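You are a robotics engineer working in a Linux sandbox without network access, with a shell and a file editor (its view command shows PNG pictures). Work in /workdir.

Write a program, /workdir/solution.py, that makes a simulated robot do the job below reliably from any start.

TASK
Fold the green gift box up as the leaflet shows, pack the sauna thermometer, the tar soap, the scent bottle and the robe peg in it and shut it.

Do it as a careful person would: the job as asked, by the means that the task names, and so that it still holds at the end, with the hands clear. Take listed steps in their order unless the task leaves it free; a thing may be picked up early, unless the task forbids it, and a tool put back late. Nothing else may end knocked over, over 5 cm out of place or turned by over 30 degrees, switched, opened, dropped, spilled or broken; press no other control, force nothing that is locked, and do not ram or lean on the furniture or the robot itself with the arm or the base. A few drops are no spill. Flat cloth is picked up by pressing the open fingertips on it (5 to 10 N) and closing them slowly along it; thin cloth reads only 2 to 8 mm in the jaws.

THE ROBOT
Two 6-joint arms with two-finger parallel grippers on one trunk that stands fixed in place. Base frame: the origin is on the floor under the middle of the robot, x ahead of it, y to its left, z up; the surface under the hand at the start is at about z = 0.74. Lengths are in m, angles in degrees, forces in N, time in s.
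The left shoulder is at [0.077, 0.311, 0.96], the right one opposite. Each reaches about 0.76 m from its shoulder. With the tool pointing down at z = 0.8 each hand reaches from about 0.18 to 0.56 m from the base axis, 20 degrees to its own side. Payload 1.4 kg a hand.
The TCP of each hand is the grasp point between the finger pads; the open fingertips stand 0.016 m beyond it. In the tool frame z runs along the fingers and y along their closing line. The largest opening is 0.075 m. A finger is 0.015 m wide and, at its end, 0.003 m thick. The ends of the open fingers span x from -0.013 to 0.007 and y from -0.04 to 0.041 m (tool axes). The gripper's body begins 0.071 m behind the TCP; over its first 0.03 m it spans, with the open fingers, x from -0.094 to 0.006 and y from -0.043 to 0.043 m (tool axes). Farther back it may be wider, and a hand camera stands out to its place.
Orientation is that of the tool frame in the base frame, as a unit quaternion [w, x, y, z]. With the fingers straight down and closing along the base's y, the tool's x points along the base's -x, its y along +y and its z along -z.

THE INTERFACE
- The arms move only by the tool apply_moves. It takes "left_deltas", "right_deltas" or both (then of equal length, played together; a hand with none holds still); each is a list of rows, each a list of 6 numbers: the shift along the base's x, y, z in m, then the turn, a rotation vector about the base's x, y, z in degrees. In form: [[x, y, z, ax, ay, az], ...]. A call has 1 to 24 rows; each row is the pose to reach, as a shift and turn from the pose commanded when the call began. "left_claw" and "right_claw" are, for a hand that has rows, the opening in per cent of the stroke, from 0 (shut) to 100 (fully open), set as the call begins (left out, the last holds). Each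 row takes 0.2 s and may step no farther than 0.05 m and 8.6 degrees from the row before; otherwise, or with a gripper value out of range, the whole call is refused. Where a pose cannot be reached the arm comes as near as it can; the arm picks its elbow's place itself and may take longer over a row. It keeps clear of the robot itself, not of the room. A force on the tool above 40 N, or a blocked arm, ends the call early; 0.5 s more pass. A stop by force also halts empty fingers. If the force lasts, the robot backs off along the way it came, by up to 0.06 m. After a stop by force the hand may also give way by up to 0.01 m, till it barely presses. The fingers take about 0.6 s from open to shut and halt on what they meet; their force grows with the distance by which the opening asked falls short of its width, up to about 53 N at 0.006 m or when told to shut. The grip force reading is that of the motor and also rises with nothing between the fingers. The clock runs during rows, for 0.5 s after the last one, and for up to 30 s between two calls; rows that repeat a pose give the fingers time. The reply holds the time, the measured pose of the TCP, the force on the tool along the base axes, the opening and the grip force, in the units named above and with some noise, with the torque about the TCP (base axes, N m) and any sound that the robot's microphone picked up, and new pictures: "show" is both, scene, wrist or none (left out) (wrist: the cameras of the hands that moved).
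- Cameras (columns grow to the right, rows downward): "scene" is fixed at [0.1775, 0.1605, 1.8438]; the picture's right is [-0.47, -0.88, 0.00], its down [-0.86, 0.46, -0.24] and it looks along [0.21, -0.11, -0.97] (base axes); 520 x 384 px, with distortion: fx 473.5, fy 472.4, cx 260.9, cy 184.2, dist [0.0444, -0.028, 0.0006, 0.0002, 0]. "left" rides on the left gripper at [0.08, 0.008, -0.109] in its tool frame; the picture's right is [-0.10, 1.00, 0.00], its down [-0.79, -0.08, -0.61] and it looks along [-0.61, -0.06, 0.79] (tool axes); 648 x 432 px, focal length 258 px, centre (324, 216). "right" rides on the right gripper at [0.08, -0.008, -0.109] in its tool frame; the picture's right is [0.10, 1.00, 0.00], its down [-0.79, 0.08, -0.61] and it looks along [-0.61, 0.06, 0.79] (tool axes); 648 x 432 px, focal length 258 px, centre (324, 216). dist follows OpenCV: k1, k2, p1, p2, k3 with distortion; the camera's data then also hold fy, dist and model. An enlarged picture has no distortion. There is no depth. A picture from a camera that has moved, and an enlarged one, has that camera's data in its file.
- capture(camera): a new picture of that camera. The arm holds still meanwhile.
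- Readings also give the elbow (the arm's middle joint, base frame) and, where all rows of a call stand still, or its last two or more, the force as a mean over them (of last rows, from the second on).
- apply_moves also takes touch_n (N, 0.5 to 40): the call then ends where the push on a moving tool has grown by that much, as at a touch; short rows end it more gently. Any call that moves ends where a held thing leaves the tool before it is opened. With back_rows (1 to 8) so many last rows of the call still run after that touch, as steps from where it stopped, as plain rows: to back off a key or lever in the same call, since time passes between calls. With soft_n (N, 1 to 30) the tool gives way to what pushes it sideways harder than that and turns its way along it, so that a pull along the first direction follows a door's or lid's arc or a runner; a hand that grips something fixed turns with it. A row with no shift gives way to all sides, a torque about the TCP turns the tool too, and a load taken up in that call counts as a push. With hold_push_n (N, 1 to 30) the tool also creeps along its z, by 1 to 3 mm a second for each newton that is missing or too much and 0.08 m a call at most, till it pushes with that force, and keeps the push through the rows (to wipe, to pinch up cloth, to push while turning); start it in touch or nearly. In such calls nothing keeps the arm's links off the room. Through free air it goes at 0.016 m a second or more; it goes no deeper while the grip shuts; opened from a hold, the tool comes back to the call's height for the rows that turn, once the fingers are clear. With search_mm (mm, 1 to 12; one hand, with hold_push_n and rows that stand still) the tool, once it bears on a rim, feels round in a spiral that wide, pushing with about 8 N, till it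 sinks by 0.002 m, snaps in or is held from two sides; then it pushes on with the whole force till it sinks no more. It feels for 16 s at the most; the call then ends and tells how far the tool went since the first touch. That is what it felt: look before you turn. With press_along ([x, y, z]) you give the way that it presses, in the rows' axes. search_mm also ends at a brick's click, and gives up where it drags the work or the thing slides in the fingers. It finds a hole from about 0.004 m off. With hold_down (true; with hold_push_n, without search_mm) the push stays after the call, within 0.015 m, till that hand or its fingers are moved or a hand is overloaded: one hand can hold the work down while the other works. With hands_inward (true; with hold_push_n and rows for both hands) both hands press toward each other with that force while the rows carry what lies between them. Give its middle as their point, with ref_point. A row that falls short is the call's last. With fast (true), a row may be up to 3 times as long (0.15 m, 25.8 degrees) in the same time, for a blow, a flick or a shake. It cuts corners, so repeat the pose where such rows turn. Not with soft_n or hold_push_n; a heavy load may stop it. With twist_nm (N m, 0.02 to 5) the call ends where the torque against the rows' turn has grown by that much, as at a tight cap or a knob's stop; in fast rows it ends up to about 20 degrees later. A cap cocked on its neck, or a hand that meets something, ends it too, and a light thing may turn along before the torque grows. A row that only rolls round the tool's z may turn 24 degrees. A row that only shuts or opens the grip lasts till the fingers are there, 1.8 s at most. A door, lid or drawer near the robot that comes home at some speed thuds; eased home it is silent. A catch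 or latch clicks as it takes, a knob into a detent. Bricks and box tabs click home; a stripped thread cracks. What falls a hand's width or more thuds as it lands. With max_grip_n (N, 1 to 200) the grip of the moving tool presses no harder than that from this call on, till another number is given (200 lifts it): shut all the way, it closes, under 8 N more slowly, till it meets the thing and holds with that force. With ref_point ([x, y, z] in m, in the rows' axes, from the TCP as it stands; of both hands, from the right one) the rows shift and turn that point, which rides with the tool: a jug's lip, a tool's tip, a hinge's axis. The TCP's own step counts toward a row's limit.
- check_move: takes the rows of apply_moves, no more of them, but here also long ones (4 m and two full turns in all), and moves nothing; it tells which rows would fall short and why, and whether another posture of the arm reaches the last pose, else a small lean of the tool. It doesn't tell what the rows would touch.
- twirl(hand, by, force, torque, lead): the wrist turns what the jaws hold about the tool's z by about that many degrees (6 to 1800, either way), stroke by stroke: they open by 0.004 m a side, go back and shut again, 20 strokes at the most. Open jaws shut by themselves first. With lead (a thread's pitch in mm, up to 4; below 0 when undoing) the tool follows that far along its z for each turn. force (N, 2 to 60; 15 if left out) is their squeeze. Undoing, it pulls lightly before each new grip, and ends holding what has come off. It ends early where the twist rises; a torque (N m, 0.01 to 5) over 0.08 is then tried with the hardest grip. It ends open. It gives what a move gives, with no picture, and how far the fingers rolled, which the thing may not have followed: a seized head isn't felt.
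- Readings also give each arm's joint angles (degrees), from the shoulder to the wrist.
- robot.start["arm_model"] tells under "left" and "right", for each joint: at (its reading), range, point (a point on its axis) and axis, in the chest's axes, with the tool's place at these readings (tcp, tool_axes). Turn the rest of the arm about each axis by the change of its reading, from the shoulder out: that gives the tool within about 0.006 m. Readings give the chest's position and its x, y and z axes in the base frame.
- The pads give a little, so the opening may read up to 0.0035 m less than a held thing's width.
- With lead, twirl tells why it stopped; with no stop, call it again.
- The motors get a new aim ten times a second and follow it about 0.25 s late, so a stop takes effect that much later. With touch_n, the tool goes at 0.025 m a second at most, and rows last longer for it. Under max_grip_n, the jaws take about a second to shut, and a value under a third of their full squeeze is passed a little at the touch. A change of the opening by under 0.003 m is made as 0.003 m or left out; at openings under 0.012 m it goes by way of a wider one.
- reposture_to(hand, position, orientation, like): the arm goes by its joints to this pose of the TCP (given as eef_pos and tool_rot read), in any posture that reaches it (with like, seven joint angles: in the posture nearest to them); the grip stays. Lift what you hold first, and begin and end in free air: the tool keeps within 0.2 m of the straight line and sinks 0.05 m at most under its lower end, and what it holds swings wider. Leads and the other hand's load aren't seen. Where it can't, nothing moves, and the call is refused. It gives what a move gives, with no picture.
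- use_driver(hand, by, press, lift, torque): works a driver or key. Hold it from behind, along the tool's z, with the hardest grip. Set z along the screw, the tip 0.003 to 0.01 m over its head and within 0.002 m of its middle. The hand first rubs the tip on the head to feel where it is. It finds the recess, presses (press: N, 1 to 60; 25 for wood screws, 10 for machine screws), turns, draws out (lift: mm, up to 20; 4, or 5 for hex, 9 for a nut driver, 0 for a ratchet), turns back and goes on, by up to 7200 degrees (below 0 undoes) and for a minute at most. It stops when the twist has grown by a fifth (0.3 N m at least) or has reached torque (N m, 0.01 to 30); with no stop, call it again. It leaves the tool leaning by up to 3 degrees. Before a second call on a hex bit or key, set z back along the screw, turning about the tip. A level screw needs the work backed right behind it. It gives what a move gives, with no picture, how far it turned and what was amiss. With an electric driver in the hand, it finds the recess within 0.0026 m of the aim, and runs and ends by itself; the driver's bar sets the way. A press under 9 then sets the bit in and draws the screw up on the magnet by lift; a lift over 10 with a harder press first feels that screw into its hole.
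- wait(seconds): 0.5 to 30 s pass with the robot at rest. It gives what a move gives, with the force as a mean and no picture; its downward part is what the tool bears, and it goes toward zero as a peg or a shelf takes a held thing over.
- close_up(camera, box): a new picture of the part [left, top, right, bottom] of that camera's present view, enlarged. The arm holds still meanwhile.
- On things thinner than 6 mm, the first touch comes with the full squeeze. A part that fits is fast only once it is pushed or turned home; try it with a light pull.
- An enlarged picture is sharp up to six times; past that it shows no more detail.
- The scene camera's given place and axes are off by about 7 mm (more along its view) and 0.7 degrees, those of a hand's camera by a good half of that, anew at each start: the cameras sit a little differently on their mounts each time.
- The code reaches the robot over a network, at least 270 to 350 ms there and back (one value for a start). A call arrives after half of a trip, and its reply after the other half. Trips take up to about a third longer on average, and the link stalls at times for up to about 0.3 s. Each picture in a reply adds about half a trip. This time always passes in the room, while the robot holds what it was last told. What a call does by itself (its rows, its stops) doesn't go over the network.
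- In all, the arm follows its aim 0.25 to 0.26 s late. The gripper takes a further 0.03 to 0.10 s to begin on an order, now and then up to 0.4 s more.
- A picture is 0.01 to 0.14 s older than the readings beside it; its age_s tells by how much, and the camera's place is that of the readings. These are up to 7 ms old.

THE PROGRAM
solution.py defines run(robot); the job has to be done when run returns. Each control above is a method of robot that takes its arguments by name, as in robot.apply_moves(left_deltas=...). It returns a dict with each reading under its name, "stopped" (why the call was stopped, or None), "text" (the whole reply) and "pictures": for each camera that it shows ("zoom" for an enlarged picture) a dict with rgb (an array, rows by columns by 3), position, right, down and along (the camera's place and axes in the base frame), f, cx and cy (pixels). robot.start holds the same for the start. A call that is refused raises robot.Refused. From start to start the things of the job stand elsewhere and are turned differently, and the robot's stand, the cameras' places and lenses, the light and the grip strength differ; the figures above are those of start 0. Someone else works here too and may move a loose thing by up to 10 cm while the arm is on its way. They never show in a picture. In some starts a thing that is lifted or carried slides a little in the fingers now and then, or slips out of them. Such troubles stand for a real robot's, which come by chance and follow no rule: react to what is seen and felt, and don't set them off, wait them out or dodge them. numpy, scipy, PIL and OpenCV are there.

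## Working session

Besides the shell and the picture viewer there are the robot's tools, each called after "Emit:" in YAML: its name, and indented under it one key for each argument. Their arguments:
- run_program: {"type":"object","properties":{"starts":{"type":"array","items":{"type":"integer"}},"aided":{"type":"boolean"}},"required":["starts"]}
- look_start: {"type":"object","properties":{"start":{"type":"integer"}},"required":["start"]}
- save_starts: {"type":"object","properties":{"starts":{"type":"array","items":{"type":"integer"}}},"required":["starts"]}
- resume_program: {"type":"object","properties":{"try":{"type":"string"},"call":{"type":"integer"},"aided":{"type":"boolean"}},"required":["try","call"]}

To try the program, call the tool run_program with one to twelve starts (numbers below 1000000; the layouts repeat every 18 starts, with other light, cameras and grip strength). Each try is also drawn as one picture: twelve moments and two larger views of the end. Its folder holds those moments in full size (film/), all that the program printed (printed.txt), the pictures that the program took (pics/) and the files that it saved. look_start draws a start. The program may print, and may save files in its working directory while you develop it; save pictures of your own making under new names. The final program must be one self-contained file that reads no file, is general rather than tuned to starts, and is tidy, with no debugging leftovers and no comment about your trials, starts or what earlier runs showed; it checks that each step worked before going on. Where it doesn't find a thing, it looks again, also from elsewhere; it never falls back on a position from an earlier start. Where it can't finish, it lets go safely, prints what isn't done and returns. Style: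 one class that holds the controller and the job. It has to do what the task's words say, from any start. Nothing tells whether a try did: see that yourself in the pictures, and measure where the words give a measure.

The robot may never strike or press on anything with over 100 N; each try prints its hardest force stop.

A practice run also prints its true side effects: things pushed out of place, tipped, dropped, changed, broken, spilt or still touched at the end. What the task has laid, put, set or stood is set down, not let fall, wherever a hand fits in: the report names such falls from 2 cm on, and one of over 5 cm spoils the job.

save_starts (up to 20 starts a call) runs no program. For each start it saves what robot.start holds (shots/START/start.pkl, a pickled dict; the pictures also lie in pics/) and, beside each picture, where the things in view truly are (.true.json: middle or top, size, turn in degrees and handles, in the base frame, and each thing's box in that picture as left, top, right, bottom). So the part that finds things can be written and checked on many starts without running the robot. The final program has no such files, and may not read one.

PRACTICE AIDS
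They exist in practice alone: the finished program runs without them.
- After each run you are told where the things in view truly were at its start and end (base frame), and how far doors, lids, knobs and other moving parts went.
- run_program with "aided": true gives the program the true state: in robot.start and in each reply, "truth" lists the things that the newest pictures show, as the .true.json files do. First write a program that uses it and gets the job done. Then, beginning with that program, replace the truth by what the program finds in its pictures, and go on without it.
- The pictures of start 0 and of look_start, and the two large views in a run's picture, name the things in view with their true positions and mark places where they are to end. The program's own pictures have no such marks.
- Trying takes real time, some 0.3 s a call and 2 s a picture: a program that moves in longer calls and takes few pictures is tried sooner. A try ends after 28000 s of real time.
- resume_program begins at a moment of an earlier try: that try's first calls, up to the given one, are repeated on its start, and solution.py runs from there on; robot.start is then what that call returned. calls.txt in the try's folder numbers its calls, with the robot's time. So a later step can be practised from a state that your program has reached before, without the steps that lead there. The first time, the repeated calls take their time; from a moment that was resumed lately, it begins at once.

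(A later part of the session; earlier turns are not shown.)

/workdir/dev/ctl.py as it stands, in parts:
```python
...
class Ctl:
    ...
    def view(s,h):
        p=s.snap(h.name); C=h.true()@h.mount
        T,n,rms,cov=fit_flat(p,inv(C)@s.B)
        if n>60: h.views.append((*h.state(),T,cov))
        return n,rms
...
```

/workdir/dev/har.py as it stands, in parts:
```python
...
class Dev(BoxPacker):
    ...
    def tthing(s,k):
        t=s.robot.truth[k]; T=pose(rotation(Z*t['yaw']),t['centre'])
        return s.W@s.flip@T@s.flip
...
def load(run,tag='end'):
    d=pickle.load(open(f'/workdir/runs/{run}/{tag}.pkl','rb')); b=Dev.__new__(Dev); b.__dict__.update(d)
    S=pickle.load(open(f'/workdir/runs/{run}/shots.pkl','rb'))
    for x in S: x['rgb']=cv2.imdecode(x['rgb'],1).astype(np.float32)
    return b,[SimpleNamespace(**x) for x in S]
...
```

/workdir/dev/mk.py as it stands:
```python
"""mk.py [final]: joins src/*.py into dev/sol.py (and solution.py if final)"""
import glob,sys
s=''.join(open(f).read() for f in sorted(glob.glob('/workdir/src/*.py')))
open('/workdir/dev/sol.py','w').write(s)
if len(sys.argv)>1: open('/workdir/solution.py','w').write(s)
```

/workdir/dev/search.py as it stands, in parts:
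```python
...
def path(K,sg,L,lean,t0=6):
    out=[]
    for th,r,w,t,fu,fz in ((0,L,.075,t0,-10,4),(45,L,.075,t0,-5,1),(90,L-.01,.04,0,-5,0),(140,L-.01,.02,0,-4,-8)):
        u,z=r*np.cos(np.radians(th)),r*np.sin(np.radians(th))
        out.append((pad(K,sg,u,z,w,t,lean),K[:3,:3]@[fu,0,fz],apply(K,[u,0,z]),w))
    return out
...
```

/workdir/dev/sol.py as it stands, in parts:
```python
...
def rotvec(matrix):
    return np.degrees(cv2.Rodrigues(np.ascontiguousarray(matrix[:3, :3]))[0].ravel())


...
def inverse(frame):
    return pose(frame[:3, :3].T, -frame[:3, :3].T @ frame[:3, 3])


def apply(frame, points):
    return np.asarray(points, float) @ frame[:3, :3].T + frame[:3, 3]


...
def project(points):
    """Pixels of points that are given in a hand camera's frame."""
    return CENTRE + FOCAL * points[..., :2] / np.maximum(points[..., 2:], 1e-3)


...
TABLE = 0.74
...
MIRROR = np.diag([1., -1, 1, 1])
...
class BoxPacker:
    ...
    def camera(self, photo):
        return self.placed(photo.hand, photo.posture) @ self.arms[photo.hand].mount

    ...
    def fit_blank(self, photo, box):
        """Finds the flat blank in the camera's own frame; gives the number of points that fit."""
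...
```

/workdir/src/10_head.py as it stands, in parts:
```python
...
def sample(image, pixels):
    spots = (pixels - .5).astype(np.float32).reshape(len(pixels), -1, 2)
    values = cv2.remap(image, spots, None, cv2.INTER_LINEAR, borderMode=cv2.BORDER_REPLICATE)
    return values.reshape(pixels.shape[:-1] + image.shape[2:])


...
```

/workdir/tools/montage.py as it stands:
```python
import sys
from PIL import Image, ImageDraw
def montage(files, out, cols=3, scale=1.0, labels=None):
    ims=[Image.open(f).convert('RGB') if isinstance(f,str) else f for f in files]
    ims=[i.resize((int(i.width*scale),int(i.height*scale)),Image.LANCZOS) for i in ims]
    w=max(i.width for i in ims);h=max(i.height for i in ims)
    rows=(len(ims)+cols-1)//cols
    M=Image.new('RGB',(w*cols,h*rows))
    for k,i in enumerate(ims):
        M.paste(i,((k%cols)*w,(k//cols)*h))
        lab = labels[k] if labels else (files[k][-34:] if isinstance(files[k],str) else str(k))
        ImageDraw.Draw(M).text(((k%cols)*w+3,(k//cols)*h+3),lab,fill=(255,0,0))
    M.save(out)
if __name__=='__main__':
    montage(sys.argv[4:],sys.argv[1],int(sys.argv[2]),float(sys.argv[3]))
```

Emit:
run_program:
  starts: [1,3,11,14,17,15]
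  aided: true

```text
start 1: the program ran to its end; ended at 192 s after 93 calls; force stops 0; side effects: none; picture: runs/079_start1/film.png
truly, at the start (base frame, m): green gift box middle [0.334, -0.017, 0.741], turned -4.0 degrees; sauna thermometer middle [0.341, 0.368, 0.752], turned 136.0 degrees; green gift box inside top [0.334, -0.016, 0.743], turned -4.0 degrees; tar soap middle [0.502, 0.288, 0.752], turned 4.0 degrees; scent bottle middle [0.358, -0.509, 0.752], turned -128.0 degrees; robe peg middle [0.424, -0.341, 0.755], turned -98.0 degrees; green gift box wall top middle [0.325, -0.15, 0.741], turned to -0.0 degrees (shut 90.0, open 0.0); green gift box inner wall middle [0.324, -0.177, 0.741], turned to 0.0 degrees (shut 90.0, open 0.0); green gift box back wall middle [0.34, 0.088, 0.741], turned to -0.0 degrees (shut 90.0, open 0.0); green gift box front wall middle [0.327, -0.123, 0.741], turned to -0.0 degrees (shut 90.0, open 0.0); green gift box lid middle [0.346, 0.189, 0.741], turned to 0.0 degrees (shut 90.0, open 0.0); green gift box right front ear middle [0.452, -0.132, 0.741], turned to -0.0 degrees (shut 90.0, open 0.0); green gift box left back ear middle [0.215, 0.095, 0.741], turned to 0.0 degrees (shut 90.0, open 0.0); green gift box left lid wing middle [0.231, 0.199, 0.741], turned to 0.0 degrees (shut 90.0, open 0.0); green gift box right back ear middle [0.465, 0.08, 0.741], turned to 0.0 degrees (shut 90.0, open 0.0); green gift box right lid wing middle [0.462, 0.185, 0.741], turned to 0.0 degrees (shut 90.0, open 0.0)
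truly, at the end (base frame, m): green gift box middle [0.334, -0.017, 0.741], turned -4.0 degrees; sauna thermometer middle [0.341, 0.368, 0.752], turned 136.0 degrees; green gift box inside top [0.334, -0.016, 0.743], turned -4.0 degrees; tar soap middle [0.502, 0.288, 0.752], turned 4.0 degrees; scent bottle middle [0.358, -0.509, 0.752], turned -128.0 degrees; robe peg middle [0.424, -0.341, 0.755], turned -98.0 degrees; green gift box lid flap middle [0.352, 0.285, 0.741], turned to 0.0 degrees (shut 90.0, open 0.0); green gift box lid middle [0.346, 0.189, 0.741], turned to 0.0 degrees (shut 90.0, open 0.0); green gift box left lid wing middle [0.231, 0.199, 0.741], turned to 0.0 degrees (shut 90.0, open 0.0); green gift box inner wall middle [0.324, -0.177, 0.741], turned to 0.0 degrees (shut 90.0, open 0.0); green gift box right lid wing middle [0.462, 0.185, 0.741], turned to 0.0 degrees (shut 90.0, open 0.0); green gift box wall top middle [0.325, -0.15, 0.741], turned to -0.0 degrees (shut 90.0, open 0.0); green gift box front wall middle [0.327, -0.123, 0.741], turned to -0.0 degrees (shut 90.0, open 0.0); green gift box back wall middle [0.34, 0.088, 0.741], turned to -0.0 degrees (shut 90.0, open 0.0); green gift box left front ear middle [0.202, -0.117, 0.741], turned to -0.0 degrees (shut 90.0, open 0.0); green gift box left back ear middle [0.215, 0.095, 0.741], turned to 0.0 degrees (shut 90.0, open 0.0)
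truly, parts that move: green gift box wall top turns from 90 (shut) to 0 (open) degrees: -0 at the start, -0 to -0 on the way, -0 at the end; green gift box inner wall turns from 90 (shut) to 0 (open) degrees: 0 at the start, 0 to 0 on the way, 0 at the end; green gift box back wall turns from 90 (shut) to 0 (open) degrees: -0 at the start, -0 to -0 on the way, -0 at the end; green gift box front wall turns from 90 (shut) to 0 (open) degrees: -0 at the start, -0 to -0 on the way, -0 at the end; green gift box lid turns from 90 (shut) to 0 (open) degrees: 0 at the start, 0 to 0 on the way, 0 at the end; green gift box right front ear turns from 90 (shut) to 0 (open) degrees: -0 at the start, -0 to -0 on the way, -0 at the end; green gift box left back ear turns from 90 (shut) to 0 (open) degrees: 0 at the start, 0 to 0 on the way, 0 at the end; green gift box left lid wing turns from 90 (shut) to 0 (open) degrees: 0 at the start, 0 to 0 on the way, 0 at the end

start 3: the program ran to its end; ended at 169 s after 80 calls; force stops 0; side effects: none; picture: runs/079_start3/film.png
truly, at the start (base frame, m): green gift box middle [0.283, 0.065, 0.741], turned 171.0 degrees; sauna thermometer middle [0.444, 0.355, 0.752], turned -81.0 degrees; green gift box inside top [0.283, 0.063, 0.743], turned 171.0 degrees; tar soap middle [0.264, 0.345, 0.752], turned 167.0 degrees; scent bottle middle [0.508, -0.36, 0.752], turned 28.0 degrees; robe peg middle [0.347, -0.393, 0.755], turned -178.0 degrees; green gift box front wall middle [0.299, 0.169, 0.741], turned to -0.0 degrees (shut 90.0, open 0.0); green gift box wall top middle [0.303, 0.196, 0.741], turned to -0.0 degrees (shut 90.0, open 0.0); green gift box inner wall middle [0.307, 0.223, 0.741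], turned to -0.0 degrees (shut 90.0, open 0.0); green gift box left front ear middle [0.423, 0.152, 0.741], turned to -0.0 degrees (shut 90.0, open 0.0); green gift box left side middle [0.407, 0.046, 0.741], turned to 0.0 degrees (shut 90.0, open 0.0); green gift box right front ear middle [0.175, 0.19, 0.741], turned to -0.0 degrees (shut 90.0, open 0.0); green gift box right side middle [0.159, 0.083, 0.741], turned to 0.0 degrees (shut 90.0, open 0.0); green gift box back wall middle [0.267, -0.04, 0.741], turned to -0.0 degrees (shut 90.0, open 0.0); green gift box left back ear middle [0.391, -0.058, 0.741], turned to 0.0 degrees (shut 90.0, open 0.0); green gift box lid flap middle [0.238, -0.234, 0.741], turned to 0.0 degrees (shut 90.0, open 0.0)
truly, at the end (base frame, m): green gift box middle [0.283, 0.065, 0.741], turned 171.0 degrees; sauna thermometer middle [0.444, 0.355, 0.752], turned -81.0 degrees; green gift box inside top [0.283, 0.063, 0.743], turned 171.0 degrees; tar soap middle [0.264, 0.345, 0.752], turned 167.0 degrees; scent bottle middle [0.508, -0.36, 0.752], turned 28.0 degrees; robe peg middle [0.347, -0.393, 0.755], turned -178.0 degrees; green gift box inner wall middle [0.307, 0.223, 0.741], turned to -0.0 degrees (shut 90.0, open 0.0); green gift box lid flap middle [0.238, -0.234, 0.741], turned to 0.0 degrees (shut 90.0, open 0.0); green gift box wall top middle [0.303, 0.196, 0.741], turned to -0.0 degrees (shut 90.0, open 0.0); green gift box front wall middle [0.299, 0.169, 0.741], turned to -0.0 degrees (shut 90.0, open 0.0); green gift box right front ear middle [0.175, 0.19, 0.741], turned to -0.0 degrees (shut 90.0, open 0.0); green gift box left lid wing middle [0.366, -0.16, 0.741], turned to 0.0 degrees (shut 90.0,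 open 0.0); green gift box lid middle [0.252, -0.139, 0.741], turned to 0.0 degrees (shut 90.0, open 0.0); green gift box left front ear middle [0.423, 0.152, 0.741], turned to -0.0 degrees (shut 90.0, open 0.0); green gift box right lid wing middle [0.137, -0.125, 0.741], turned to 0.0 degrees (shut 90.0, open 0.0); green gift box right side middle [0.159, 0.083, 0.741], turned to 0.0 degrees (shut 90.0, open 0.0)
truly, parts that move: green gift box front wall turns from 90 (shut) to 0 (open) degrees: -0 at the start, -0 to -0 on the way, -0 at the end; green gift box wall top turns from 90 (shut) to 0 (open) degrees: -0 at the start, -0 to -0 on the way, -0 at the end; green gift box inner wall turns from 90 (shut) to 0 (open) degrees: -0 at the start, -0 to -0 on the way, -0 at the end; green gift box left front ear turns from 90 (shut) to 0 (open) degrees: -0 at the start, -0 to -0 on the way, -0 at the end; green gift box left side turns from 90 (shut) to 0 (open) degrees: 0 at the start, 0 to 0 on the way, 0 at the end; green gift box right front ear turns from 90 (shut) to 0 (open) degrees: -0 at the start, -0 to -0 on the way, -0 at the end; green gift box right side turns from 90 (shut) to 0 (open) degrees: 0 at the start, 0 to 0 on the way, 0 at the end; green gift box back wall turns from 90 (shut) to 0 (open) degrees: -0 at the start, -0 to -0 on the way, -0 at the end

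start 11: the program ran to its end; ended at 162 s after 79 calls; force stops 0; side effects: none; picture: runs/079_start11/film.png
truly, at the start (base frame, m): green gift box middle [0.365, -0.073, 0.741], turned 163.0 degrees; sauna thermometer middle [0.505, 0.329, 0.752], turned 37.0 degrees; green gift box inside top [0.364, -0.075, 0.743], turned 163.0 degrees; tar soap middle [0.295, 0.256, 0.752], turned -58.0 degrees; scent bottle middle [0.448, -0.431, 0.752], turned -119.0 degrees; robe peg middle [0.493, -0.339, 0.755], turned 128.0 degrees; green gift box right front ear middle [0.275, 0.066, 0.741], turned to -0.0 degrees (shut 90.0, open 0.0); green gift box inner wall middle [0.41, 0.081, 0.741], turned to -0.0 degrees (shut 90.0, open 0.0); green gift box wall top middle [0.403, 0.055, 0.741], turned to -0.0 degrees (shut 90.0, open 0.0); green gift box back wall middle [0.334, -0.174, 0.741], turned to -0.0 degrees (shut 90.0, open 0.0); green gift box front wall middle [0.395, 0.029, 0.741], turned to -0.0 degrees (shut 90.0, open 0.0); green gift box right back ear middle [0.214, -0.138, 0.741], turned to 0.0 degrees (shut 90.0, open 0.0); green gift box lid middle [0.306, -0.271, 0.741], turned to 0.0 degrees (shut 90.0, open 0.0); green gift box right lid wing middle [0.194, -0.241, 0.741], turned to 0.0 degrees (shut 90.0, open 0.0); green gift box right side middle [0.244, -0.037, 0.741], turned to 0.0 degrees (shut 90.0, open 0.0); green gift box left back ear middle [0.455, -0.209, 0.741], turned to 0.0 degrees (shut 90.0, open 0.0)
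truly, at the end (base frame, m): green gift box middle [0.365, -0.073, 0.741], turned 163.0 degrees; sauna thermometer middle [0.505, 0.329, 0.752], turned 37.0 degrees; green gift box inside top [0.364, -0.075, 0.743], turned 163.0 degrees; tar soap middle [0.295, 0.256, 0.752], turned -58.0 degrees; scent bottle middle [0.448, -0.431, 0.752], turned -119.0 degrees; robe peg middle [0.493, -0.339, 0.755], turned 128.0 degrees; green gift box lid flap middle [0.278, -0.363, 0.741], turned to 0.0 degrees (shut 90.0, open 0.0); green gift box lid middle [0.306, -0.271, 0.741], turned to 0.0 degrees (shut 90.0, open 0.0); green gift box left lid wing middle [0.416, -0.306, 0.741], turned to 0.0 degrees (shut 90.0, open 0.0); green gift box right lid wing middle [0.194, -0.241, 0.741], turned to 0.0 degrees (shut 90.0, open 0.0); green gift box back wall middle [0.334, -0.174, 0.741], turned to -0.0 degrees (shut 90.0, open 0.0); green gift box left back ear middle [0.455, -0.209, 0.741], turned to 0.0 degrees (shut 90.0, open 0.0); green gift box right back ear middle [0.214, -0.138, 0.741], turned to 0.0 degrees (shut 90.0, open 0.0); green gift box left side middle [0.485, -0.109, 0.741], turned to 0.0 degrees (shut 90.0, open 0.0); green gift box right front ear middle [0.275, 0.066, 0.741], turned to -0.0 degrees (shut 90.0, open 0.0); green gift box inner wall middle [0.41, 0.081, 0.741], turned to -0.0 degrees (shut 90.0, open 0.0)
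truly, parts that move: green gift box right front ear turns from 90 (shut) to 0 (open) degrees: -0 at the start, -0 to -0 on the way, -0 at the end; green gift box inner wall turns from 90 (shut) to 0 (open) degrees: -0 at the start, -0 to -0 on the way, -0 at the end; green gift box wall top turns from 90 (shut) to 0 (open) degrees: -0 at the start, -0 to -0 on the way, -0 at the end; green gift box back wall turns from 90 (shut) to 0 (open) degrees: -0 at the start, -0 to -0 on the way, -0 at the end; green gift box front wall turns from 90 (shut) to 0 (open) degrees: -0 at the start, -0 to -0 on the way, -0 at the end; green gift box right back ear turns from 90 (shut) to 0 (open) degrees: 0 at the start, 0 to 0 on the way, 0 at the end; green gift box lid turns from 90 (shut) to 0 (open) degrees: 0 at the start, 0 to 0 on the way, 0 at the end; green gift box right lid wing turns from 90 (shut) to 0 (open) degrees: 0 at the start, 0 to 0 on the way, 0 at the end

start 14: the program ran to its end; ended at 154 s after 75 calls; force stops 0; side effects: none; picture: runs/079_start14/film.png
truly, at the start (base frame, m): green gift box middle [0.365, -0.029, 0.741], turned -174.0 degrees; sauna thermometer middle [0.694, 0.162, 0.752], turned 120.0 degrees; green gift box inside top [0.365, -0.031, 0.743], turned -174.0 degrees; tar soap middle [0.257, 0.306, 0.752], turned -16.0 degrees; scent bottle middle [0.486, -0.429, 0.752], turned 154.0 degrees; robe peg middle [0.285, -0.439, 0.755], turned 101.0 degrees; green gift box right front ear middle [0.229, 0.064, 0.742], turned to 0.0 degrees (shut 90.0, open 0.0); green gift box right back ear middle [0.251, -0.147, 0.741], turned to 0.0 degrees (shut 90.0, open 0.0); green gift box front wall middle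 [0.354, 0.076, 0.742], turned to 0.0 degrees (shut 90.0, open 0.0); green gift box wall top middle [0.351, 0.103, 0.742], turned to 0.0 degrees (shut 90.0, open 0.0); green gift box right lid wing middle [0.272, -0.25, 0.741], turned to 0.0 degrees (shut 90.0, open 0.0); green gift box inner wall middle [0.348, 0.13, 0.742], turned to 0.0 degrees (shut 90.0, open 0.0); green gift box right side middle [0.24, -0.042, 0.741], turned to 0.0 degrees (shut 90.0, open 0.0); green gift box back wall middle [0.376, -0.134, 0.741], turned to 0.0 degrees (shut 90.0, open 0.0); green gift box lid middle [0.386, -0.234, 0.742], turned to -0.0 degrees (shut 90.0, open 0.0); green gift box lid flap middle [0.396, -0.33, 0.742], turned to 0.0 degrees (shut 90.0, open 0.0)
truly, at the end (base frame, m): green gift box middle [0.365, -0.029, 0.741], turned -174.0 degrees; sauna thermometer middle [0.694, 0.162, 0.752], turned 120.0 degrees; green gift box inside top [0.365, -0.031, 0.743], turned -174.0 degrees; tar soap middle [0.257, 0.306, 0.752], turned -16.0 degrees; scent bottle middle [0.486, -0.429, 0.752], turned 154.0 degrees; robe peg middle [0.285, -0.439, 0.755], turned 101.0 degrees; green gift box lid flap middle [0.396, -0.33, 0.742], turned to 0.0 degrees (shut 90.0, open 0.0); green gift box right lid wing middle [0.272, -0.25, 0.741], turned to 0.0 degrees (shut 90.0, open 0.0); green gift box lid middle [0.386, -0.234, 0.742], turned to -0.0 degrees (shut 90.0, open 0.0); green gift box right back ear middle [0.251, -0.147, 0.741], turned to 0.0 degrees (shut 90.0, open 0.0); green gift box left lid wing middle [0.501, -0.225, 0.742], turned to 0.0 degrees (shut 90.0, open 0.0); green gift box inner wall middle [0.348, 0.13, 0.742], turned to 0.0 degrees (shut 90.0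, open 0.0); green gift box back wall middle [0.376, -0.134, 0.741], turned to 0.0 degrees (shut 90.0, open 0.0); green gift box wall top middle [0.351, 0.103, 0.742], turned to 0.0 degrees (shut 90.0, open 0.0); green gift box front wall middle [0.354, 0.076, 0.742], turned to 0.0 degrees (shut 90.0, open 0.0); green gift box left back ear middle [0.501, -0.121, 0.741], turned to 0.0 degrees (shut 90.0, open 0.0)
truly, parts that move: green gift box right front ear turns from 90 (shut) to 0 (open) degrees: 0 at the start, 0 to 0 on the way, 0 at the end; green gift box right back ear turns from 90 (shut) to 0 (open) degrees: 0 at the start, 0 to 0 on the way, 0 at the end; green gift box front wall turns from 90 (shut) to 0 (open) degrees: 0 at the start, 0 to 0 on the way, 0 at the end; green gift box wall top turns from 90 (shut) to 0 (open) degrees: 0 at the start, 0 to 0 on the way, 0 at the end; green gift box right lid wing turns from 90 (shut) to 0 (open) degrees: 0 at the start, 0 to 0 on the way, 0 at the end; green gift box inner wall turns from 90 (shut) to 0 (open) degrees: 0 at the start, 0 to 0 on the way, 0 at the end; green gift box right side turns from 90 (shut) to 0 (open) degrees: 0 at the start, 0 to 0 on the way, 0 at the end; green gift box back wall turns from 90 (shut) to 0 (open) degrees: 0 at the start, 0 to 0 on the way, 0 at the end

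start 17: the program ran to its end; ended at 186 s after 80 calls; force stops 0; side effects: none; picture: runs/079_start17/film.png
truly, at the start (base frame, m): green gift box middle [0.257, 0.26, 0.741], turned -121.0 degrees; sauna thermometer middle [0.057, 0.525, 0.752], turned 85.0 degrees; green gift box inside top [0.258, 0.259, 0.743], turned -121.0 degrees; tar soap middle [0.196, 0.553, 0.752], turned -101.0 degrees; scent bottle middle [0.358, -0.057, 0.752], turned 43.0 degrees; robe peg middle [0.501, -0.034, 0.755], turned 138.0 degrees; green gift box left side middle [0.321, 0.368, 0.741], turned to 0.0 degrees (shut 90.0, open 0.0); green gift box front wall middle [0.166, 0.314, 0.741], turned to -0.0 degrees (shut 90.0, open 0.0); green gift box back wall middle [0.348, 0.206, 0.741], turned to -0.0 degrees (shut 90.0, open 0.0); green gift box wall top middle [0.143, 0.328, 0.741], turned to -0.0 degrees (shut 90.0, open 0.0); green gift box left front ear middle [0.229, 0.423, 0.741], turned to -0.0 degrees (shut 90.0, open 0.0); green gift box left back ear middle [0.412, 0.314, 0.741], turned to 0.0 degrees (shut 90.0, open 0.0); green gift box right side middle [0.193, 0.152, 0.741], turned to 0.0 degrees (shut 90.0, open 0.0); green gift box inner wall middle [0.119, 0.342, 0.741], turned to -0.0 degrees (shut 90.0, open 0.0); green gift box right back ear middle [0.283, 0.099, 0.741], turned to 0.0 degrees (shut 90.0, open 0.0); green gift box lid middle [0.434, 0.155, 0.741], turned to 0.0 degrees (shut 90.0, open 0.0)
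truly, at the end (base frame, m): green gift box middle [0.257, 0.26, 0.741], turned -121.0 degrees; sauna thermometer middle [0.057, 0.525, 0.752], turned 85.0 degrees; green gift box inside top [0.258, 0.259, 0.743], turned -121.0 degrees; tar soap middle [0.196, 0.553, 0.752], turned -101.0 degrees; scent bottle middle [0.358, -0.057, 0.752], turned 43.0 degrees; robe peg middle [0.501, -0.034, 0.755], turned 138.0 degrees; green gift box left side middle [0.321, 0.368, 0.741], turned to 0.0 degrees (shut 90.0, open 0.0); green gift box left front ear middle [0.229, 0.423, 0.741], turned to -0.0 degrees (shut 90.0, open 0.0); leaflet middle [0.483, 0.5, 0.873], turned -47.0 degrees; green gift box left back ear middle [0.412, 0.314, 0.741], turned to 0.0 degrees (shut 90.0, open 0.0); green gift box front wall middle [0.166, 0.314, 0.741], turned to -0.0 degrees (shut 90.0, open 0.0); green gift box wall top middle [0.143, 0.328, 0.741], turned to -0.0 degrees (shut 90.0, open 0.0); green gift box inner wall middle [0.119, 0.342, 0.741], turned to -0.0 degrees (shut 90.0, open 0.0); green gift box back wall middle [0.348, 0.206, 0.741], turned to -0.0 degrees (shut 90.0, open 0.0); green gift box left lid wing middle [0.496, 0.252, 0.741], turned to 0.0 degrees (shut 90.0, open 0.0); green gift box right side middle [0.193, 0.152, 0.741], turned to 0.0 degrees (shut 90.0, open 0.0)
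truly, parts that move: green gift box left side turns from 90 (shut) to 0 (open) degrees: 0 at the start, 0 to 0 on the way, 0 at the end; green gift box front wall turns from 90 (shut) to 0 (open) degrees: -0 at the start, -0 to -0 on the way, -0 at the end; green gift box back wall turns from 90 (shut) to 0 (open) degrees: -0 at the start, -0 to -0 on the way, -0 at the end; green gift box wall top turns from 90 (shut) to 0 (open) degrees: -0 at the start, -0 to -0 on the way, -0 at the end; green gift box left front ear turns from 90 (shut) to 0 (open) degrees: -0 at the start, -0 to -0 on the way, -0 at the end; green gift box left back ear turns from 90 (shut) to 0 (open) degrees: 0 at the start, 0 to 0 on the way, 0 at the end; green gift box right side turns from 90 (shut) to 0 (open) degrees: 0 at the start, 0 to 0 on the way, 0 at the end; green gift box inner wall turns from 90 (shut) to 0 (open) degrees: -0 at the start, -0 to -0 on the way, -0 at the end

start 15: the program ran to its end; ended at 182 s after 81 calls; force stops 0; side effects: none; picture: runs/079_start15/film.png
truly, at the start (base frame, m): green gift box middle [0.414, 0.114, 0.741], turned 165.0 degrees; sauna thermometer middle [0.652, 0.414, 0.752], turned 158.0 degrees; green gift box inside top [0.413, 0.112, 0.743], turned 165.0 degrees; tar soap middle [0.616, 0.229, 0.752], turned 102.0 degrees; scent bottle middle [0.525, -0.254, 0.752], turned 172.0 degrees; robe peg middle [0.484, -0.328, 0.755], turned 115.0 degrees; green gift box right front ear middle [0.321, 0.25, 0.741], turned to -0.0 degrees (shut 90.0, open 0.0); green gift box right side middle [0.293, 0.146, 0.741], turned to 0.0 degrees (shut 90.0, open 0.0); green gift box front wall middle [0.441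, 0.216, 0.741], turned to -0.0 degrees (shut 90.0, open 0.0); green gift box wall top middle [0.449, 0.242, 0.741], turned to -0.0 degrees (shut 90.0, open 0.0); green gift box inner wall middle [0.455, 0.268, 0.741], turned to -0.0 degrees (shut 90.0, open 0.0); green gift box right back ear middle [0.265, 0.045, 0.741], turned to 0.0 degrees (shut 90.0, open 0.0); green gift box back wall middle [0.386, 0.012, 0.741], turned to -0.0 degrees (shut 90.0, open 0.0); green gift box left front ear middle [0.563, 0.185, 0.741], turned to -0.0 degrees (shut 90.0, open 0.0); green gift box left side middle [0.535, 0.081, 0.741], turned to 0.0 degrees (shut 90.0, open 0.0); green gift box lid flap middle [0.335, -0.178, 0.741], turned to 0.0 degrees (shut 90.0, open 0.0)
truly, at the end (base frame, m): green gift box middle [0.414, 0.114, 0.741], turned 165.0 degrees; sauna thermometer middle [0.652, 0.414, 0.752], turned 158.0 degrees; green gift box inside top [0.413, 0.112, 0.743], turned 165.0 degrees; tar soap middle [0.616, 0.229, 0.752], turned 102.0 degrees; scent bottle middle [0.525, -0.254, 0.752], turned 172.0 degrees; robe peg middle [0.484, -0.328, 0.755], turned 115.0 degrees; green gift box right front ear middle [0.321, 0.25, 0.741], turned to -0.0 degrees (shut 90.0, open 0.0); green gift box inner wall middle [0.455, 0.268, 0.741], turned to -0.0 degrees (shut 90.0, open 0.0); green gift box wall top middle [0.449, 0.242, 0.741], turned to -0.0 degrees (shut 90.0, open 0.0); green gift box lid flap middle [0.335, -0.178, 0.741], turned to 0.0 degrees (shut 90.0, open 0.0); green gift box front wall middle [0.441, 0.216, 0.741], turned to -0.0 degrees (shut 90.0, open 0.0); green gift box right side middle [0.293, 0.146, 0.741], turned to 0.0 degrees (shut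 90.0, open 0.0); green gift box lid middle [0.36, -0.086, 0.741], turned to 0.0 degrees (shut 90.0, open 0.0); green gift box left lid wing middle [0.471, -0.119, 0.741], turned to 0.0 degrees (shut 90.0, open 0.0); green gift box left front ear middle [0.563, 0.185, 0.741], turned to -0.0 degrees (shut 90.0, open 0.0); green gift box right lid wing middle [0.248, -0.059, 0.741], turned to 0.0 degrees (shut 90.0, open 0.0)
truly, parts that move: green gift box right front ear turns from 90 (shut) to 0 (open) degrees: -0 at the start, -0 to -0 on the way, -0 at the end; green gift box right side turns from 90 (shut) to 0 (open) degrees: 0 at the start, 0 to 0 on the way, 0 at the end; green gift box front wall turns from 90 (shut) to 0 (open) degrees: -0 at the start, -0 to -0 on the way, -0 at the end; green gift box wall top turns from 90 (shut) to 0 (open) degrees: -0 at the start, -0 to -0 on the way, -0 at the end; green gift box inner wall turns from 90 (shut) to 0 (open) degrees: -0 at the start, -0 to -0 on the way, -0 at the end; green gift box right back ear turns from 90 (shut) to 0 (open) degrees: 0 at the start, 0 to 0 on the way, 0 at the end; green gift box back wall turns from 90 (shut) to 0 (open) degrees: -0 at the start, -0 to -0 on the way, -0 at the end; green gift box left front ear turns from 90 (shut) to 0 (open) degrees: -0 at the start, -0 to -0 on the way, -0 at the end
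```

```bash
cd /workdir; for d in $(ls -d runs/*/ | tail -6); do echo $d $(ls -l --time-style=full-iso $d/solution.py | awk '{print $7}'); cut -c1-260 $d/log.txt; done
```

```text
runs/079_start1/ 11:27:10.696170250
[12 15s] blank [ 0.3575 -0.0307] 3.3657257754008527 [ 0.3338 -0.0172] -3.5308343083018983
[26 35s] blank [0.3571 0.0307] 176.69933280475007 [0.3338 0.0172] -176.4691656916981
[29 44s] right [[252.3, 172.3], [397.3, 185.0]]
[52 101s] left [[254.5, 206.0], [394.0, 193.0]]
[73 148s] cal 20 [ 2.3  2.5  1.7 13.1  2.2  3.5  2.6  2.1  2.6  4.3  2.9  3.4  3.1  4.9  2.1  3.8  3.1  1.4  3.   1.6] 2.039710501
[73 148s] left [ 1.95  0.42 -0.25 -4.    0.65  1.01] [ 1.405  -8.907   0.2106] [-0.9931 -0.8079  2.8253]
[73 148s] right [-1.4   0.71 -1.04  2.67  2.8  -5.67] [-0.2155  2.0118  4.7172] [ 1.1773  1.0502 -1.59  ]
[73 148s] align [4.5927 0.5219] -2.3
[73 148s] MARK cal
[93 191s] MARK end
runs/079_start11/ 11:27:20.401173852
[12 14s] blank [ 0.3719 -0.082 ] 161.12016579690737 [ 0.3648 -0.0729] 163.39675459407422
[15 22s] right [[247.4, 184.0], [378.4, 194.7]]
[38 78s] left [[263.7, 195.7], [398.2, 184.0]]
[59 119s] cal 20 [3.8 4.  2.8 4.1 6.9 4.6 7.1 5.3 2.2 7.  1.4 2.8 2.7 1.2 2.  2.6 1.7 1.8 2.1 2.1] 2.250459652
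[59 119s] left [ 1.48  1.79 -0.76 -4.22  0.89 -2.58] [-4.6641 -2.6607 -6.1193] [-0.9827  0.1368  8.7859]
[59 119s] right [-1.49 -0.49  0.84 -1.23  0.75 -2.16] [  5.9353  -1.4819 -10.3559] [ 0.9784 -0.1302  0.8921]
[59 119s] align [9.5304 0.0294] -1.55
[59 119s] MARK cal
[79 162s] MARK end
runs/079_start14/ 11:27:11.207757586
[12 14s] blank [ 0.3455 -0.0275] -172.05419127308446 [ 0.3649 -0.0291] -174.11080793812644
[15 23s] right [[262.6, 175.0], [403.5, 187.0]]
[38 78s] left [[254.9, 190.0], [409.2, 176.7]]
[59 121s] cal 20 [3.6 1.8 3.8 1.8 5.5 2.6 4.6 1.  5.4 3.8 3.8 3.9 4.1 2.7 2.9 2.9 3.5 2.8 1.8 4.3] 2.1761234070000004
[59 121s] left [-0.75  1.19  0.12 -0.57  0.73  2.44] [-3.8466 -0.065  12.8536] [0.2849 1.8494 3.8526]
[59 121s] right [ 0.38 -0.21  0.37 -2.23  0.25  2.07] [-5.0901  0.9554  1.6196] [-0.5062 -1.8533  1.3816]
[59 121s] align [ 4.947  -0.6632] 0.45
[59 121s] MARK cal
[75 154s] MARK end
runs/079_start15/ 11:27:09.803244542
[12 15s] blank [0.4197 0.1036] 163.1109098128601 [0.4138 0.1137] 164.86795453632837
[15 26s] right [[246.7, 180.7], [390.8, 192.3]]
[39 83s] left [[255.3, 202.0], [388.0, 192.0]]
[61 135s] cal 20 [1.1 2.1 1.8 2.1 2.4 2.7 1.2 2.5 1.5 3.2 2.3 2.7 3.1 2.8 2.6 1.8 2.  1.9 2.3 3.1] 2.1813440530000006
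[61 135s] left [ 0.98 -0.02  0.44 -0.47  1.03  1.22] [ 1.5608 -6.7741 -8.4734] [-0.6609  0.4699  1.1346]
[61 135s] right [-1.19  0.23 -0.41  3.38  0.07  1.01] [ 1.9536 -1.7465  3.5854] [ 0.758  -0.5136 -3.6775]
[61 135s] align [-5.876   1.9507] -1.07
[61 135s] MARK cal
[81 181s] MARK end
runs/079_start17/ 11:27:10.598246860
[12 15s] blank [0.2571 0.266 ] -120.51488894985721 [0.257  0.2599] -120.86798998839329
[15 24s] right [[259.4, 183.0], [396.5, 195.0]]
[39 83s] left [[255.2, 192.0], [391.1, 180.0]]
[62 139s] cal 20 [3.3 3.3 1.8 2.7 2.6 1.2 2.  2.4 3.3 2.9 1.4 5.  1.7 2.5 2.9 2.9 1.3 4.  2.2 2. ] 1.6552373200000003
[62 139s] left [-1.46 -0.04  0.12 -1.07 -1.51 -0.97] [-0.7971 -0.4449 -4.2737] [0.8182 0.7237 1.521 ]
[62 139s] right [ 1.01  0.1  -0.02 -3.05  1.5  -2.09] [-1.4396 -2.3821 -3.2405] [-0.8565 -0.6912 -0.4301]
[62 139s] align [ 7.8429 -1.0389] 0.89
[62 139s] MARK cal
[80 185s] MARK end
runs/079_start3/ 11:27:22.388497083
[12 15s] blank [0.301  0.0509] 176.90565543499488 [0.2828 0.0645] 171.4550908472828
[15 24s] right [[256.8, 185.3], [388.1, 196.7]]
[38 79s] left [[258.8, 195.0], [394.8, 183.7]]
[60 127s] cal 19 [ 4.2  2.4 90.7  3.6 17.3  7.2  5.1  5.   1.7  1.   4.6  2.5  2.1  1.2  2.4  3.2  2.5  1.5  2.1] 1.8502484519999998
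[60 127s] left [-0.31 -0.07  0.26  1.46  3.17 -4.73] [ 0.0679 -2.8575 -3.6708] [ 0.5802 -6.5866 -1.5553]
[60 127s] right [ 1.06  0.89 -1.04  0.54  3.03 -1.78] [ 0.1735 -3.7784 -9.9748] [-0.3843  5.8926  0.9281]
[60 127s] align [-1.9034  0.0582] 0.87
[60 127s] MARK cal
[80 169s] MARK end
```

```bash
cd /workdir
cat > /tmp/c1.py <<'E'
import sys; sys.path.insert(0,'/workdir/dev')
from har import *
D={}
for n in (1,3,11,14,15,17):
    b,S=load(f'079_start{n}'); P=[p for p in S if 'blank_photos' in p.where]; o=[]
    for p in P:
        c=b.fit_blank(p,b.box); E=p.view@inverse(b.box)@b.camera(p); t=inverse(b.arms[p.hand].mount)[:3,3]
        e=b.camera(p)[:3,:3]@(apply(E,t)-t)*1000
        o.append(np.r_[e,rotvec(E),c,np.sqrt(np.diag(p.doubt))[:3].max()*1000,np.sqrt(np.diag(p.doubt))[3:].max()])
    o=np.array(o); print(n,'median abs',np.median(np.abs(o),0).round(2),'max',np.abs(o).max(0).round(1))
    if n in(11,14): print(o.round(1))
    for h in (L,R):
        dq=np.array([p.dq for p in S if p.hand==h]); ln=np.array([p.lean for p in S if p.hand==h])
        print('  ',h,'dq~lean slope',np.array([np.polyfit(ln[:,j],dq[:,j],1) for j in range(6)]).T.round(2).tolist(),'sd',dq.std(0).round(2))
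    D[n]=(b,S)
ims=[]
from PIL import Image
sys.path.insert(0,'/workdir/tools'); from montage import montage
for n in (1,11,14,17):
    for p in D[n][1]:
        if hasattr(p,'thing'):
            b=D[n][0]; b.robot=SimpleNamespace(truth=p.truth); u=project(apply(inverse(b.camera(p)),b.tthing(p.thing)[:3,3]))
            ims.append(Image.fromarray(np.clip(p.rgb,0,255).astype(np.uint8)).crop((u[0]-90,u[1]-75,u[0]+90,u[1]+75)))
montage(ims,'/workdir/view/a.png',8,1.1,['']*99)
E
python3 /tmp/c1.py
```

```text
1 median abs [  0.54   0.63   0.61   0.1    0.18   0.12 264.5    0.99   0.13] max [  5.8   7.5   4.9   0.5   0.4   0.3 379.    1.5   0.4]
   left dq~lean slope [[-0.04, 0.09, -0.0, 0.22, 0.0, 0.03], [-0.04, -0.27, 0.24, -0.1, -0.06, -0.03]] sd [0.13 0.24 0.41 0.46 0.23 0.2 ]
   right dq~lean slope [[0.02, 0.28, -0.09, -0.07, 0.05, 0.07], [0.03, -0.07, 0.14, -0.2, -0.08, 0.02]] sd [0.18 0.71 0.56 0.29 0.22 0.18]
3 median abs [  0.32   0.72   0.59   0.12   0.14   0.14 213.5    1.06   0.17] max [  1.1   2.5   2.    0.7   0.6   0.4 298.    2.4   0.4]
   left dq~lean slope [[0.07, 0.2, 0.02, 0.17, 0.07, 0.08], [-0.03, -0.2, 0.12, -0.0, -0.04, -0.1]] sd [0.13 0.31 0.28 0.27 0.19 0.2 ]
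   right dq~lean slope [[0.02, 0.23, 0.08, 0.12, 0.18, 0.09], [0.04, -0.11, -0.06, -0.0, -0.05, -0.06]] sd [0.11 0.28 0.22 0.21 0.25 0.18]
11 median abs [  0.45   0.46   0.62   0.08   0.16   0.09 299.     0.68   0.1 ] max [  1.4   1.8   2.8   0.7   0.8   0.6 429.    2.1   0.4]
[[ -0.7  -0.4  -0.7   0.4  -0.4  -0.3 269.    1.7   0.2]
 [ -0.8  -0.2  -1.    0.4   0.   -0.1 295.    0.8   0.1]
 [ -0.3   0.9   1.6   0.1   0.2   0.1 188.    2.1   0.4]
 [ -0.7  -1.3  -0.3   0.1   0.4  -0.  338.    0.7   0.1]
 [  1.4  -0.4   2.8  -0.4   0.8   0.2 276.    0.6   0.1]
 [  0.1  -0.6  -0.6  -0.   -0.1  -0.4 239.    0.8   0.2]
 [ -0.6  -1.3  -0.8   0.2  -0.5  -0.6 262.    1.    0.1]
 [  1.   -0.1   0.6  -0.7  -0.2   0.4 243.    1.6   0.2]
 [  0.1  -0.1  -0.4  -0.3   0.1   0.1 259.    1.2   0.2]
 [  1.2   1.8   0.5  -0.   -0.1   0.6 246.    1.4   0.2]
 [ -0.1   0.7  -0.4  -0.    0.1  -0.1 303.    0.6   0.1]
 [  0.8  -0.7   0.9   0.1   0.2   0.  315.    0.6   0.1]
 [  0.2  -1.8   0.9  -0.   -0.1  -0.  429.    0.4   0.1]
 [  0.1   0.4  -0.7   0.    0.1   0.1 310.    0.6   0.1]
 [ -0.6  -0.5   0.3  -0.   -0.2   0.1 335.    0.4   0.1]
 [ -0.4  -0.2  -0.5  -0.   -0.2  -0.2 306.    0.5   0.1]
 [ -0.4  -0.1  -0.4   0.1   0.2  -0.1 344.    0.5   0.1]
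 [  0.5   0.1  -0.2   0.1  -0.1   0.2 360.    0.7   0.1]
 [  0.1  -0.3   1.6  -0.1   0.2  -0.  287.    0.7   0.1]
 [ -0.2   0.6  -1.   -0.1  -0.1   0.  379.    0.3   0.1]]
   left dq~lean slope [[0.03, 0.11, -0.08, 0.05, 0.04, 0.05], [0.03, -0.22, 0.19, -0.1, -0.12, 0.08]] sd [0.12 0.23 0.31 0.23 0.25 0.15]
   right dq~lean slope [[0.02, 0.14, -0.13, 0.06, 0.15, 0.13], [0.03, -0.27, 0.22, -0.08, 0.07, -0.02]] sd [0.08 0.22 0.27 0.22 0.25 0.19]
14 median abs [  0.53   0.49   0.75   0.17   0.23   0.15 284.5    0.57   0.09] max [  1.6   1.7   2.8   0.5   0.6   0.4 373.    2.    0.3]
[[ -0.3  -0.6  -0.6   0.2  -0.4  -0.2 257.    1.    0.1]
 [  0.7  -0.3  -1.1   0.2   0.1   0.2 283.    0.8   0.1]
 [ -0.5   1.6   1.4   0.2   0.3  -0.  317.    0.4   0.1]
 [ -0.7  -0.4  -0.1   0.2  -0.1  -0.1 282.    0.8   0.2]
 [  0.6   0.7   2.8  -0.3   0.6   0.2 309.    0.5   0.1]
 [ -0.4   0.1  -0.8  -0.3   0.   -0.1 226.    1.7   0.3]
 [ -0.8  -0.3  -0.5  -0.2  -0.1  -0.4 217.    1.3   0.3]
 [  0.6  -0.2   0.2   0.1  -0.    0.  327.    0.4   0.1]
 [ -0.4   0.6   1.   -0.5  -0.2   0.2 238.    1.4   0.2]
 [ -1.6   1.7   1.2  -0.5  -0.2   0.  235.    2.    0.3]
 [ -0.4  -0.6   0.7  -0.1  -0.4   0.2 286.    0.3   0.1]
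 [ -0.6   1.1  -2.7   0.2   0.    0.1 333.    0.5   0.1]
 [  0.3  -0.4  -0.3  -0.    0.5   0.1 239.    1.1   0.2]
 [ -0.2  -0.4  -1.3   0.1   0.3  -0.1 258.    0.7   0.1]
 [ -0.4  -0.7  -0.2   0.3   0.3  -0.  331.    0.4   0.1]
 [  0.5  -0.7   0.6   0.   -0.1  -0.3 373.    0.4   0.1]
 [ -0.7   0.3   0.7  -0.1  -0.3   0.2 287.    0.3   0.1]
 [ -0.    0.2   0.1   0.1   0.1  -0.3 326.    0.5   0.1]
 [  0.2   0.1  -0.8  -0.    0.   -0.2 270.    0.6   0.1]
 [  0.6  -0.7   1.   -0.2  -0.4   0.  324.    0.4   0.1]]
   left dq~lean slope [[0.03, 0.06, -0.16, 0.03, 0.12, 0.11], [-0.04, -0.33, 0.29, -0.07, -0.14, -0.01]] sd [0.17 0.33 0.5  0.32 0.26 0.23]
   right dq~lean slope [[0.08, 0.12, -0.04, -0.01, 0.09, -0.01], [-0.03, -0.09, 0.03, 0.1, -0.03, -0.05]] sd [0.17 0.28 0.36 0.26 0.14 0.22]
15 median abs [  0.33   0.57   0.81   0.09   0.12   0.13 300.5    0.64   0.1 ] max [  1.9   1.7   1.4   0.4   0.4   0.3 429.    1.4   0.2]
   left dq~lean slope [[0.03, 0.07, 0.13, 0.05, 0.09, 0.0], [0.03, -0.08, -0.1, 0.16, -0.03, 0.09]] sd [0.18 0.23 0.42 0.35 0.22 0.17]
   right dq~lean slope [[-0.04, 0.13, 0.11, 0.11, 0.15, 0.01], [-0.02, -0.13, 0.08, -0.07, 0.02, 0.03]] sd [0.21 0.3  0.37 0.39 0.22 0.21]
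17 median abs [  0.28   0.3    0.77   0.17   0.14   0.08 248.     0.92   0.13] max [  2.1   2.3   4.5   0.4   0.4   0.6 376.    2.1   0.4]
   left dq~lean slope [[0.02, 0.38, -0.02, 0.15, 0.12, 0.08], [0.06, -0.28, 0.27, -0.13, 0.04, -0.0]] sd [0.18 0.41 0.2  0.24 0.24 0.24]
   right dq~lean slope [[-0.0, 0.11, -0.07, 0.05, 0.14, 0.02], [-0.02, -0.2, 0.13, -0.01, -0.05, -0.11]] sd [0.13 0.23 0.22 0.23 0.26 0.15]
```

View /workdir/view/a.png

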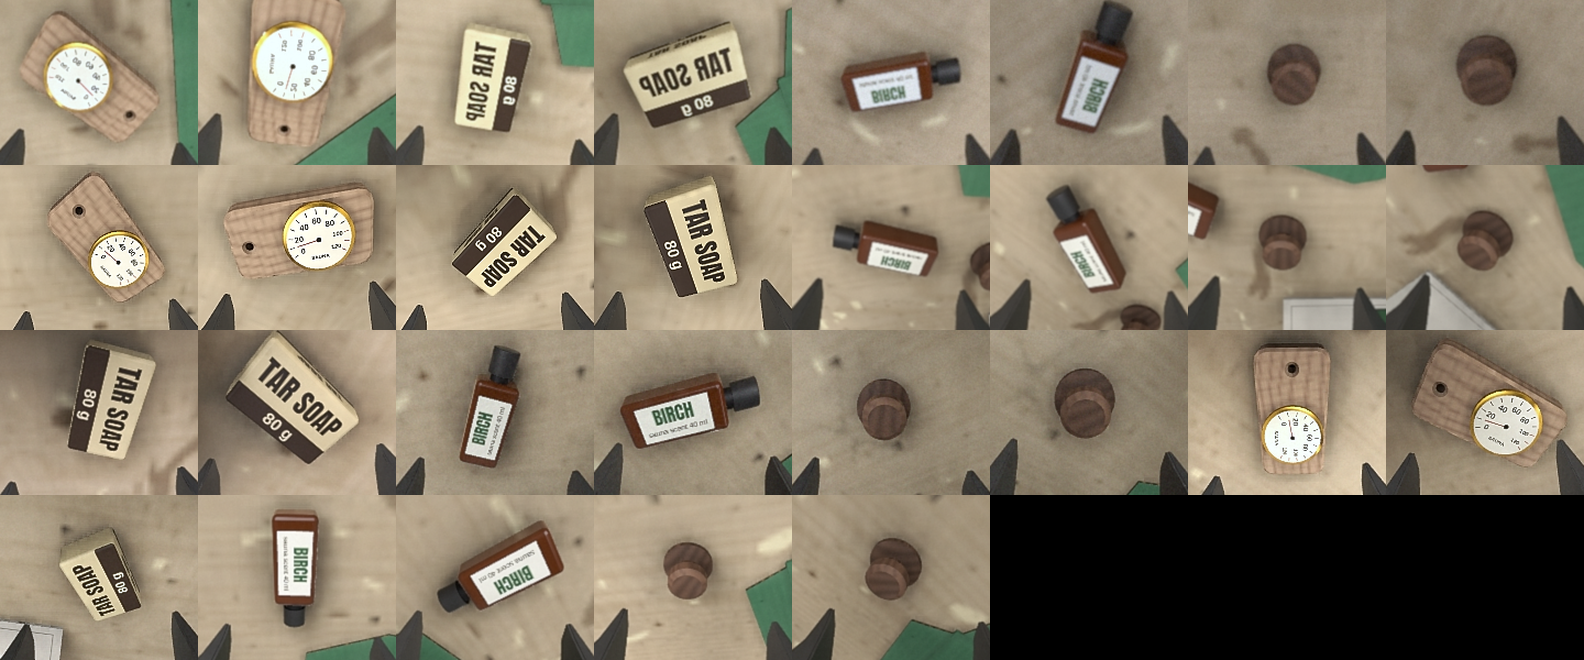

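```bash
cd /workdir; cat > /tmp/c2.py <<'E'
import sys; sys.path.insert(0,'/workdir/dev'); sys.path.insert(0,'/workdir/tools')
from har import *
from PIL import Image
from montage import montage
acc={}
for n in (1,3,11,14,15,17):
    b,S=load(f'079_start{n}')
    for p in S:
        if not hasattr(p,'thing'): continue
        b.robot=SimpleNamespace(truth=p.truth); T=b.tthing(p.thing); T[2,3]=TABLE
        if b.mirrored: T=T@MIRROR
        for z in (.004,.012,.018,.024,.031):
            g=np.stack(np.broadcast_arrays(np.arange(-60,60,.5)[None]/1000,np.arange(-40,40,.5)[:,None]/1000,z),-1)
            im=sample(p.rgb,project(apply(inverse(b.camera(p))@T,g))); bg=np.median(np.r_[im[:6].reshape(-1,3),im[-6:].reshape(-1,3)],0)
            acc.setdefault((p.thing,z),[]).append(im*np.array([160,148,128])/bg)
    if n==17: print([ (k,{a:c for a,c in v.items() if a!='box'}) for k,v in S[-1].truth.items() if k in ('leaflet','robe peg','sauna thermometer')], list(S[-1].truth))
ims=[]
for k,v in acc.items():
    m=np.clip(np.mean(v,0),0,255).astype(np.uint8); acc[k]=m.copy(); m[::20,::4]=(255,0,0); m[::4,::20]=(255,0,0); ims.append(Image.fromarray(m))
montage(ims,'/workdir/view/a.png',5,1.3,[str(k[1]) for k in acc])
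pickle.dump(acc,open('/tmp/acc.pkl','wb'))
E
python3 /tmp/c2.py
```

```text
[('sauna thermometer', {'name': 'sauna thermometer', 'centre': [0.057, 0.525, 0.752], 'size': [0.098, 0.052, 0.024], 'yaw': 85.0, 'tilt': 0, 'foot_top_z': [0.74, 0.764]}), ('robe peg', {'name': 'robe peg', 'centre': [0.501, -0.034, 0.755], 'size': [0.042, 0.042, 0.031], 'yaw': 138.0, 'tilt': 0, 'foot_top_z': [0.74, 0.771]}), ('leaflet', {'name': 'leaflet', 'centre': [0.483, 0.5, 0.873], 'size': [0.42, 0.193, 0.265], 'yaw': -47.0, 'tilt': 0, 'foot_top_z': [0.74, 1.005]})] ['green gift box', 'sauna thermometer', 'inside', 'tar soap', 'scent bottle', 'robe peg', 'left side', 'front wall', 'back wall', 'wall top', 'left front ear', 'left back ear', 'right side', 'inner wall', 'right back ear', 'lid', 'right lid wing', 'left lid wing', 'lid flap', 'leaflet', 'right front ear', 'gift tag pack']
```

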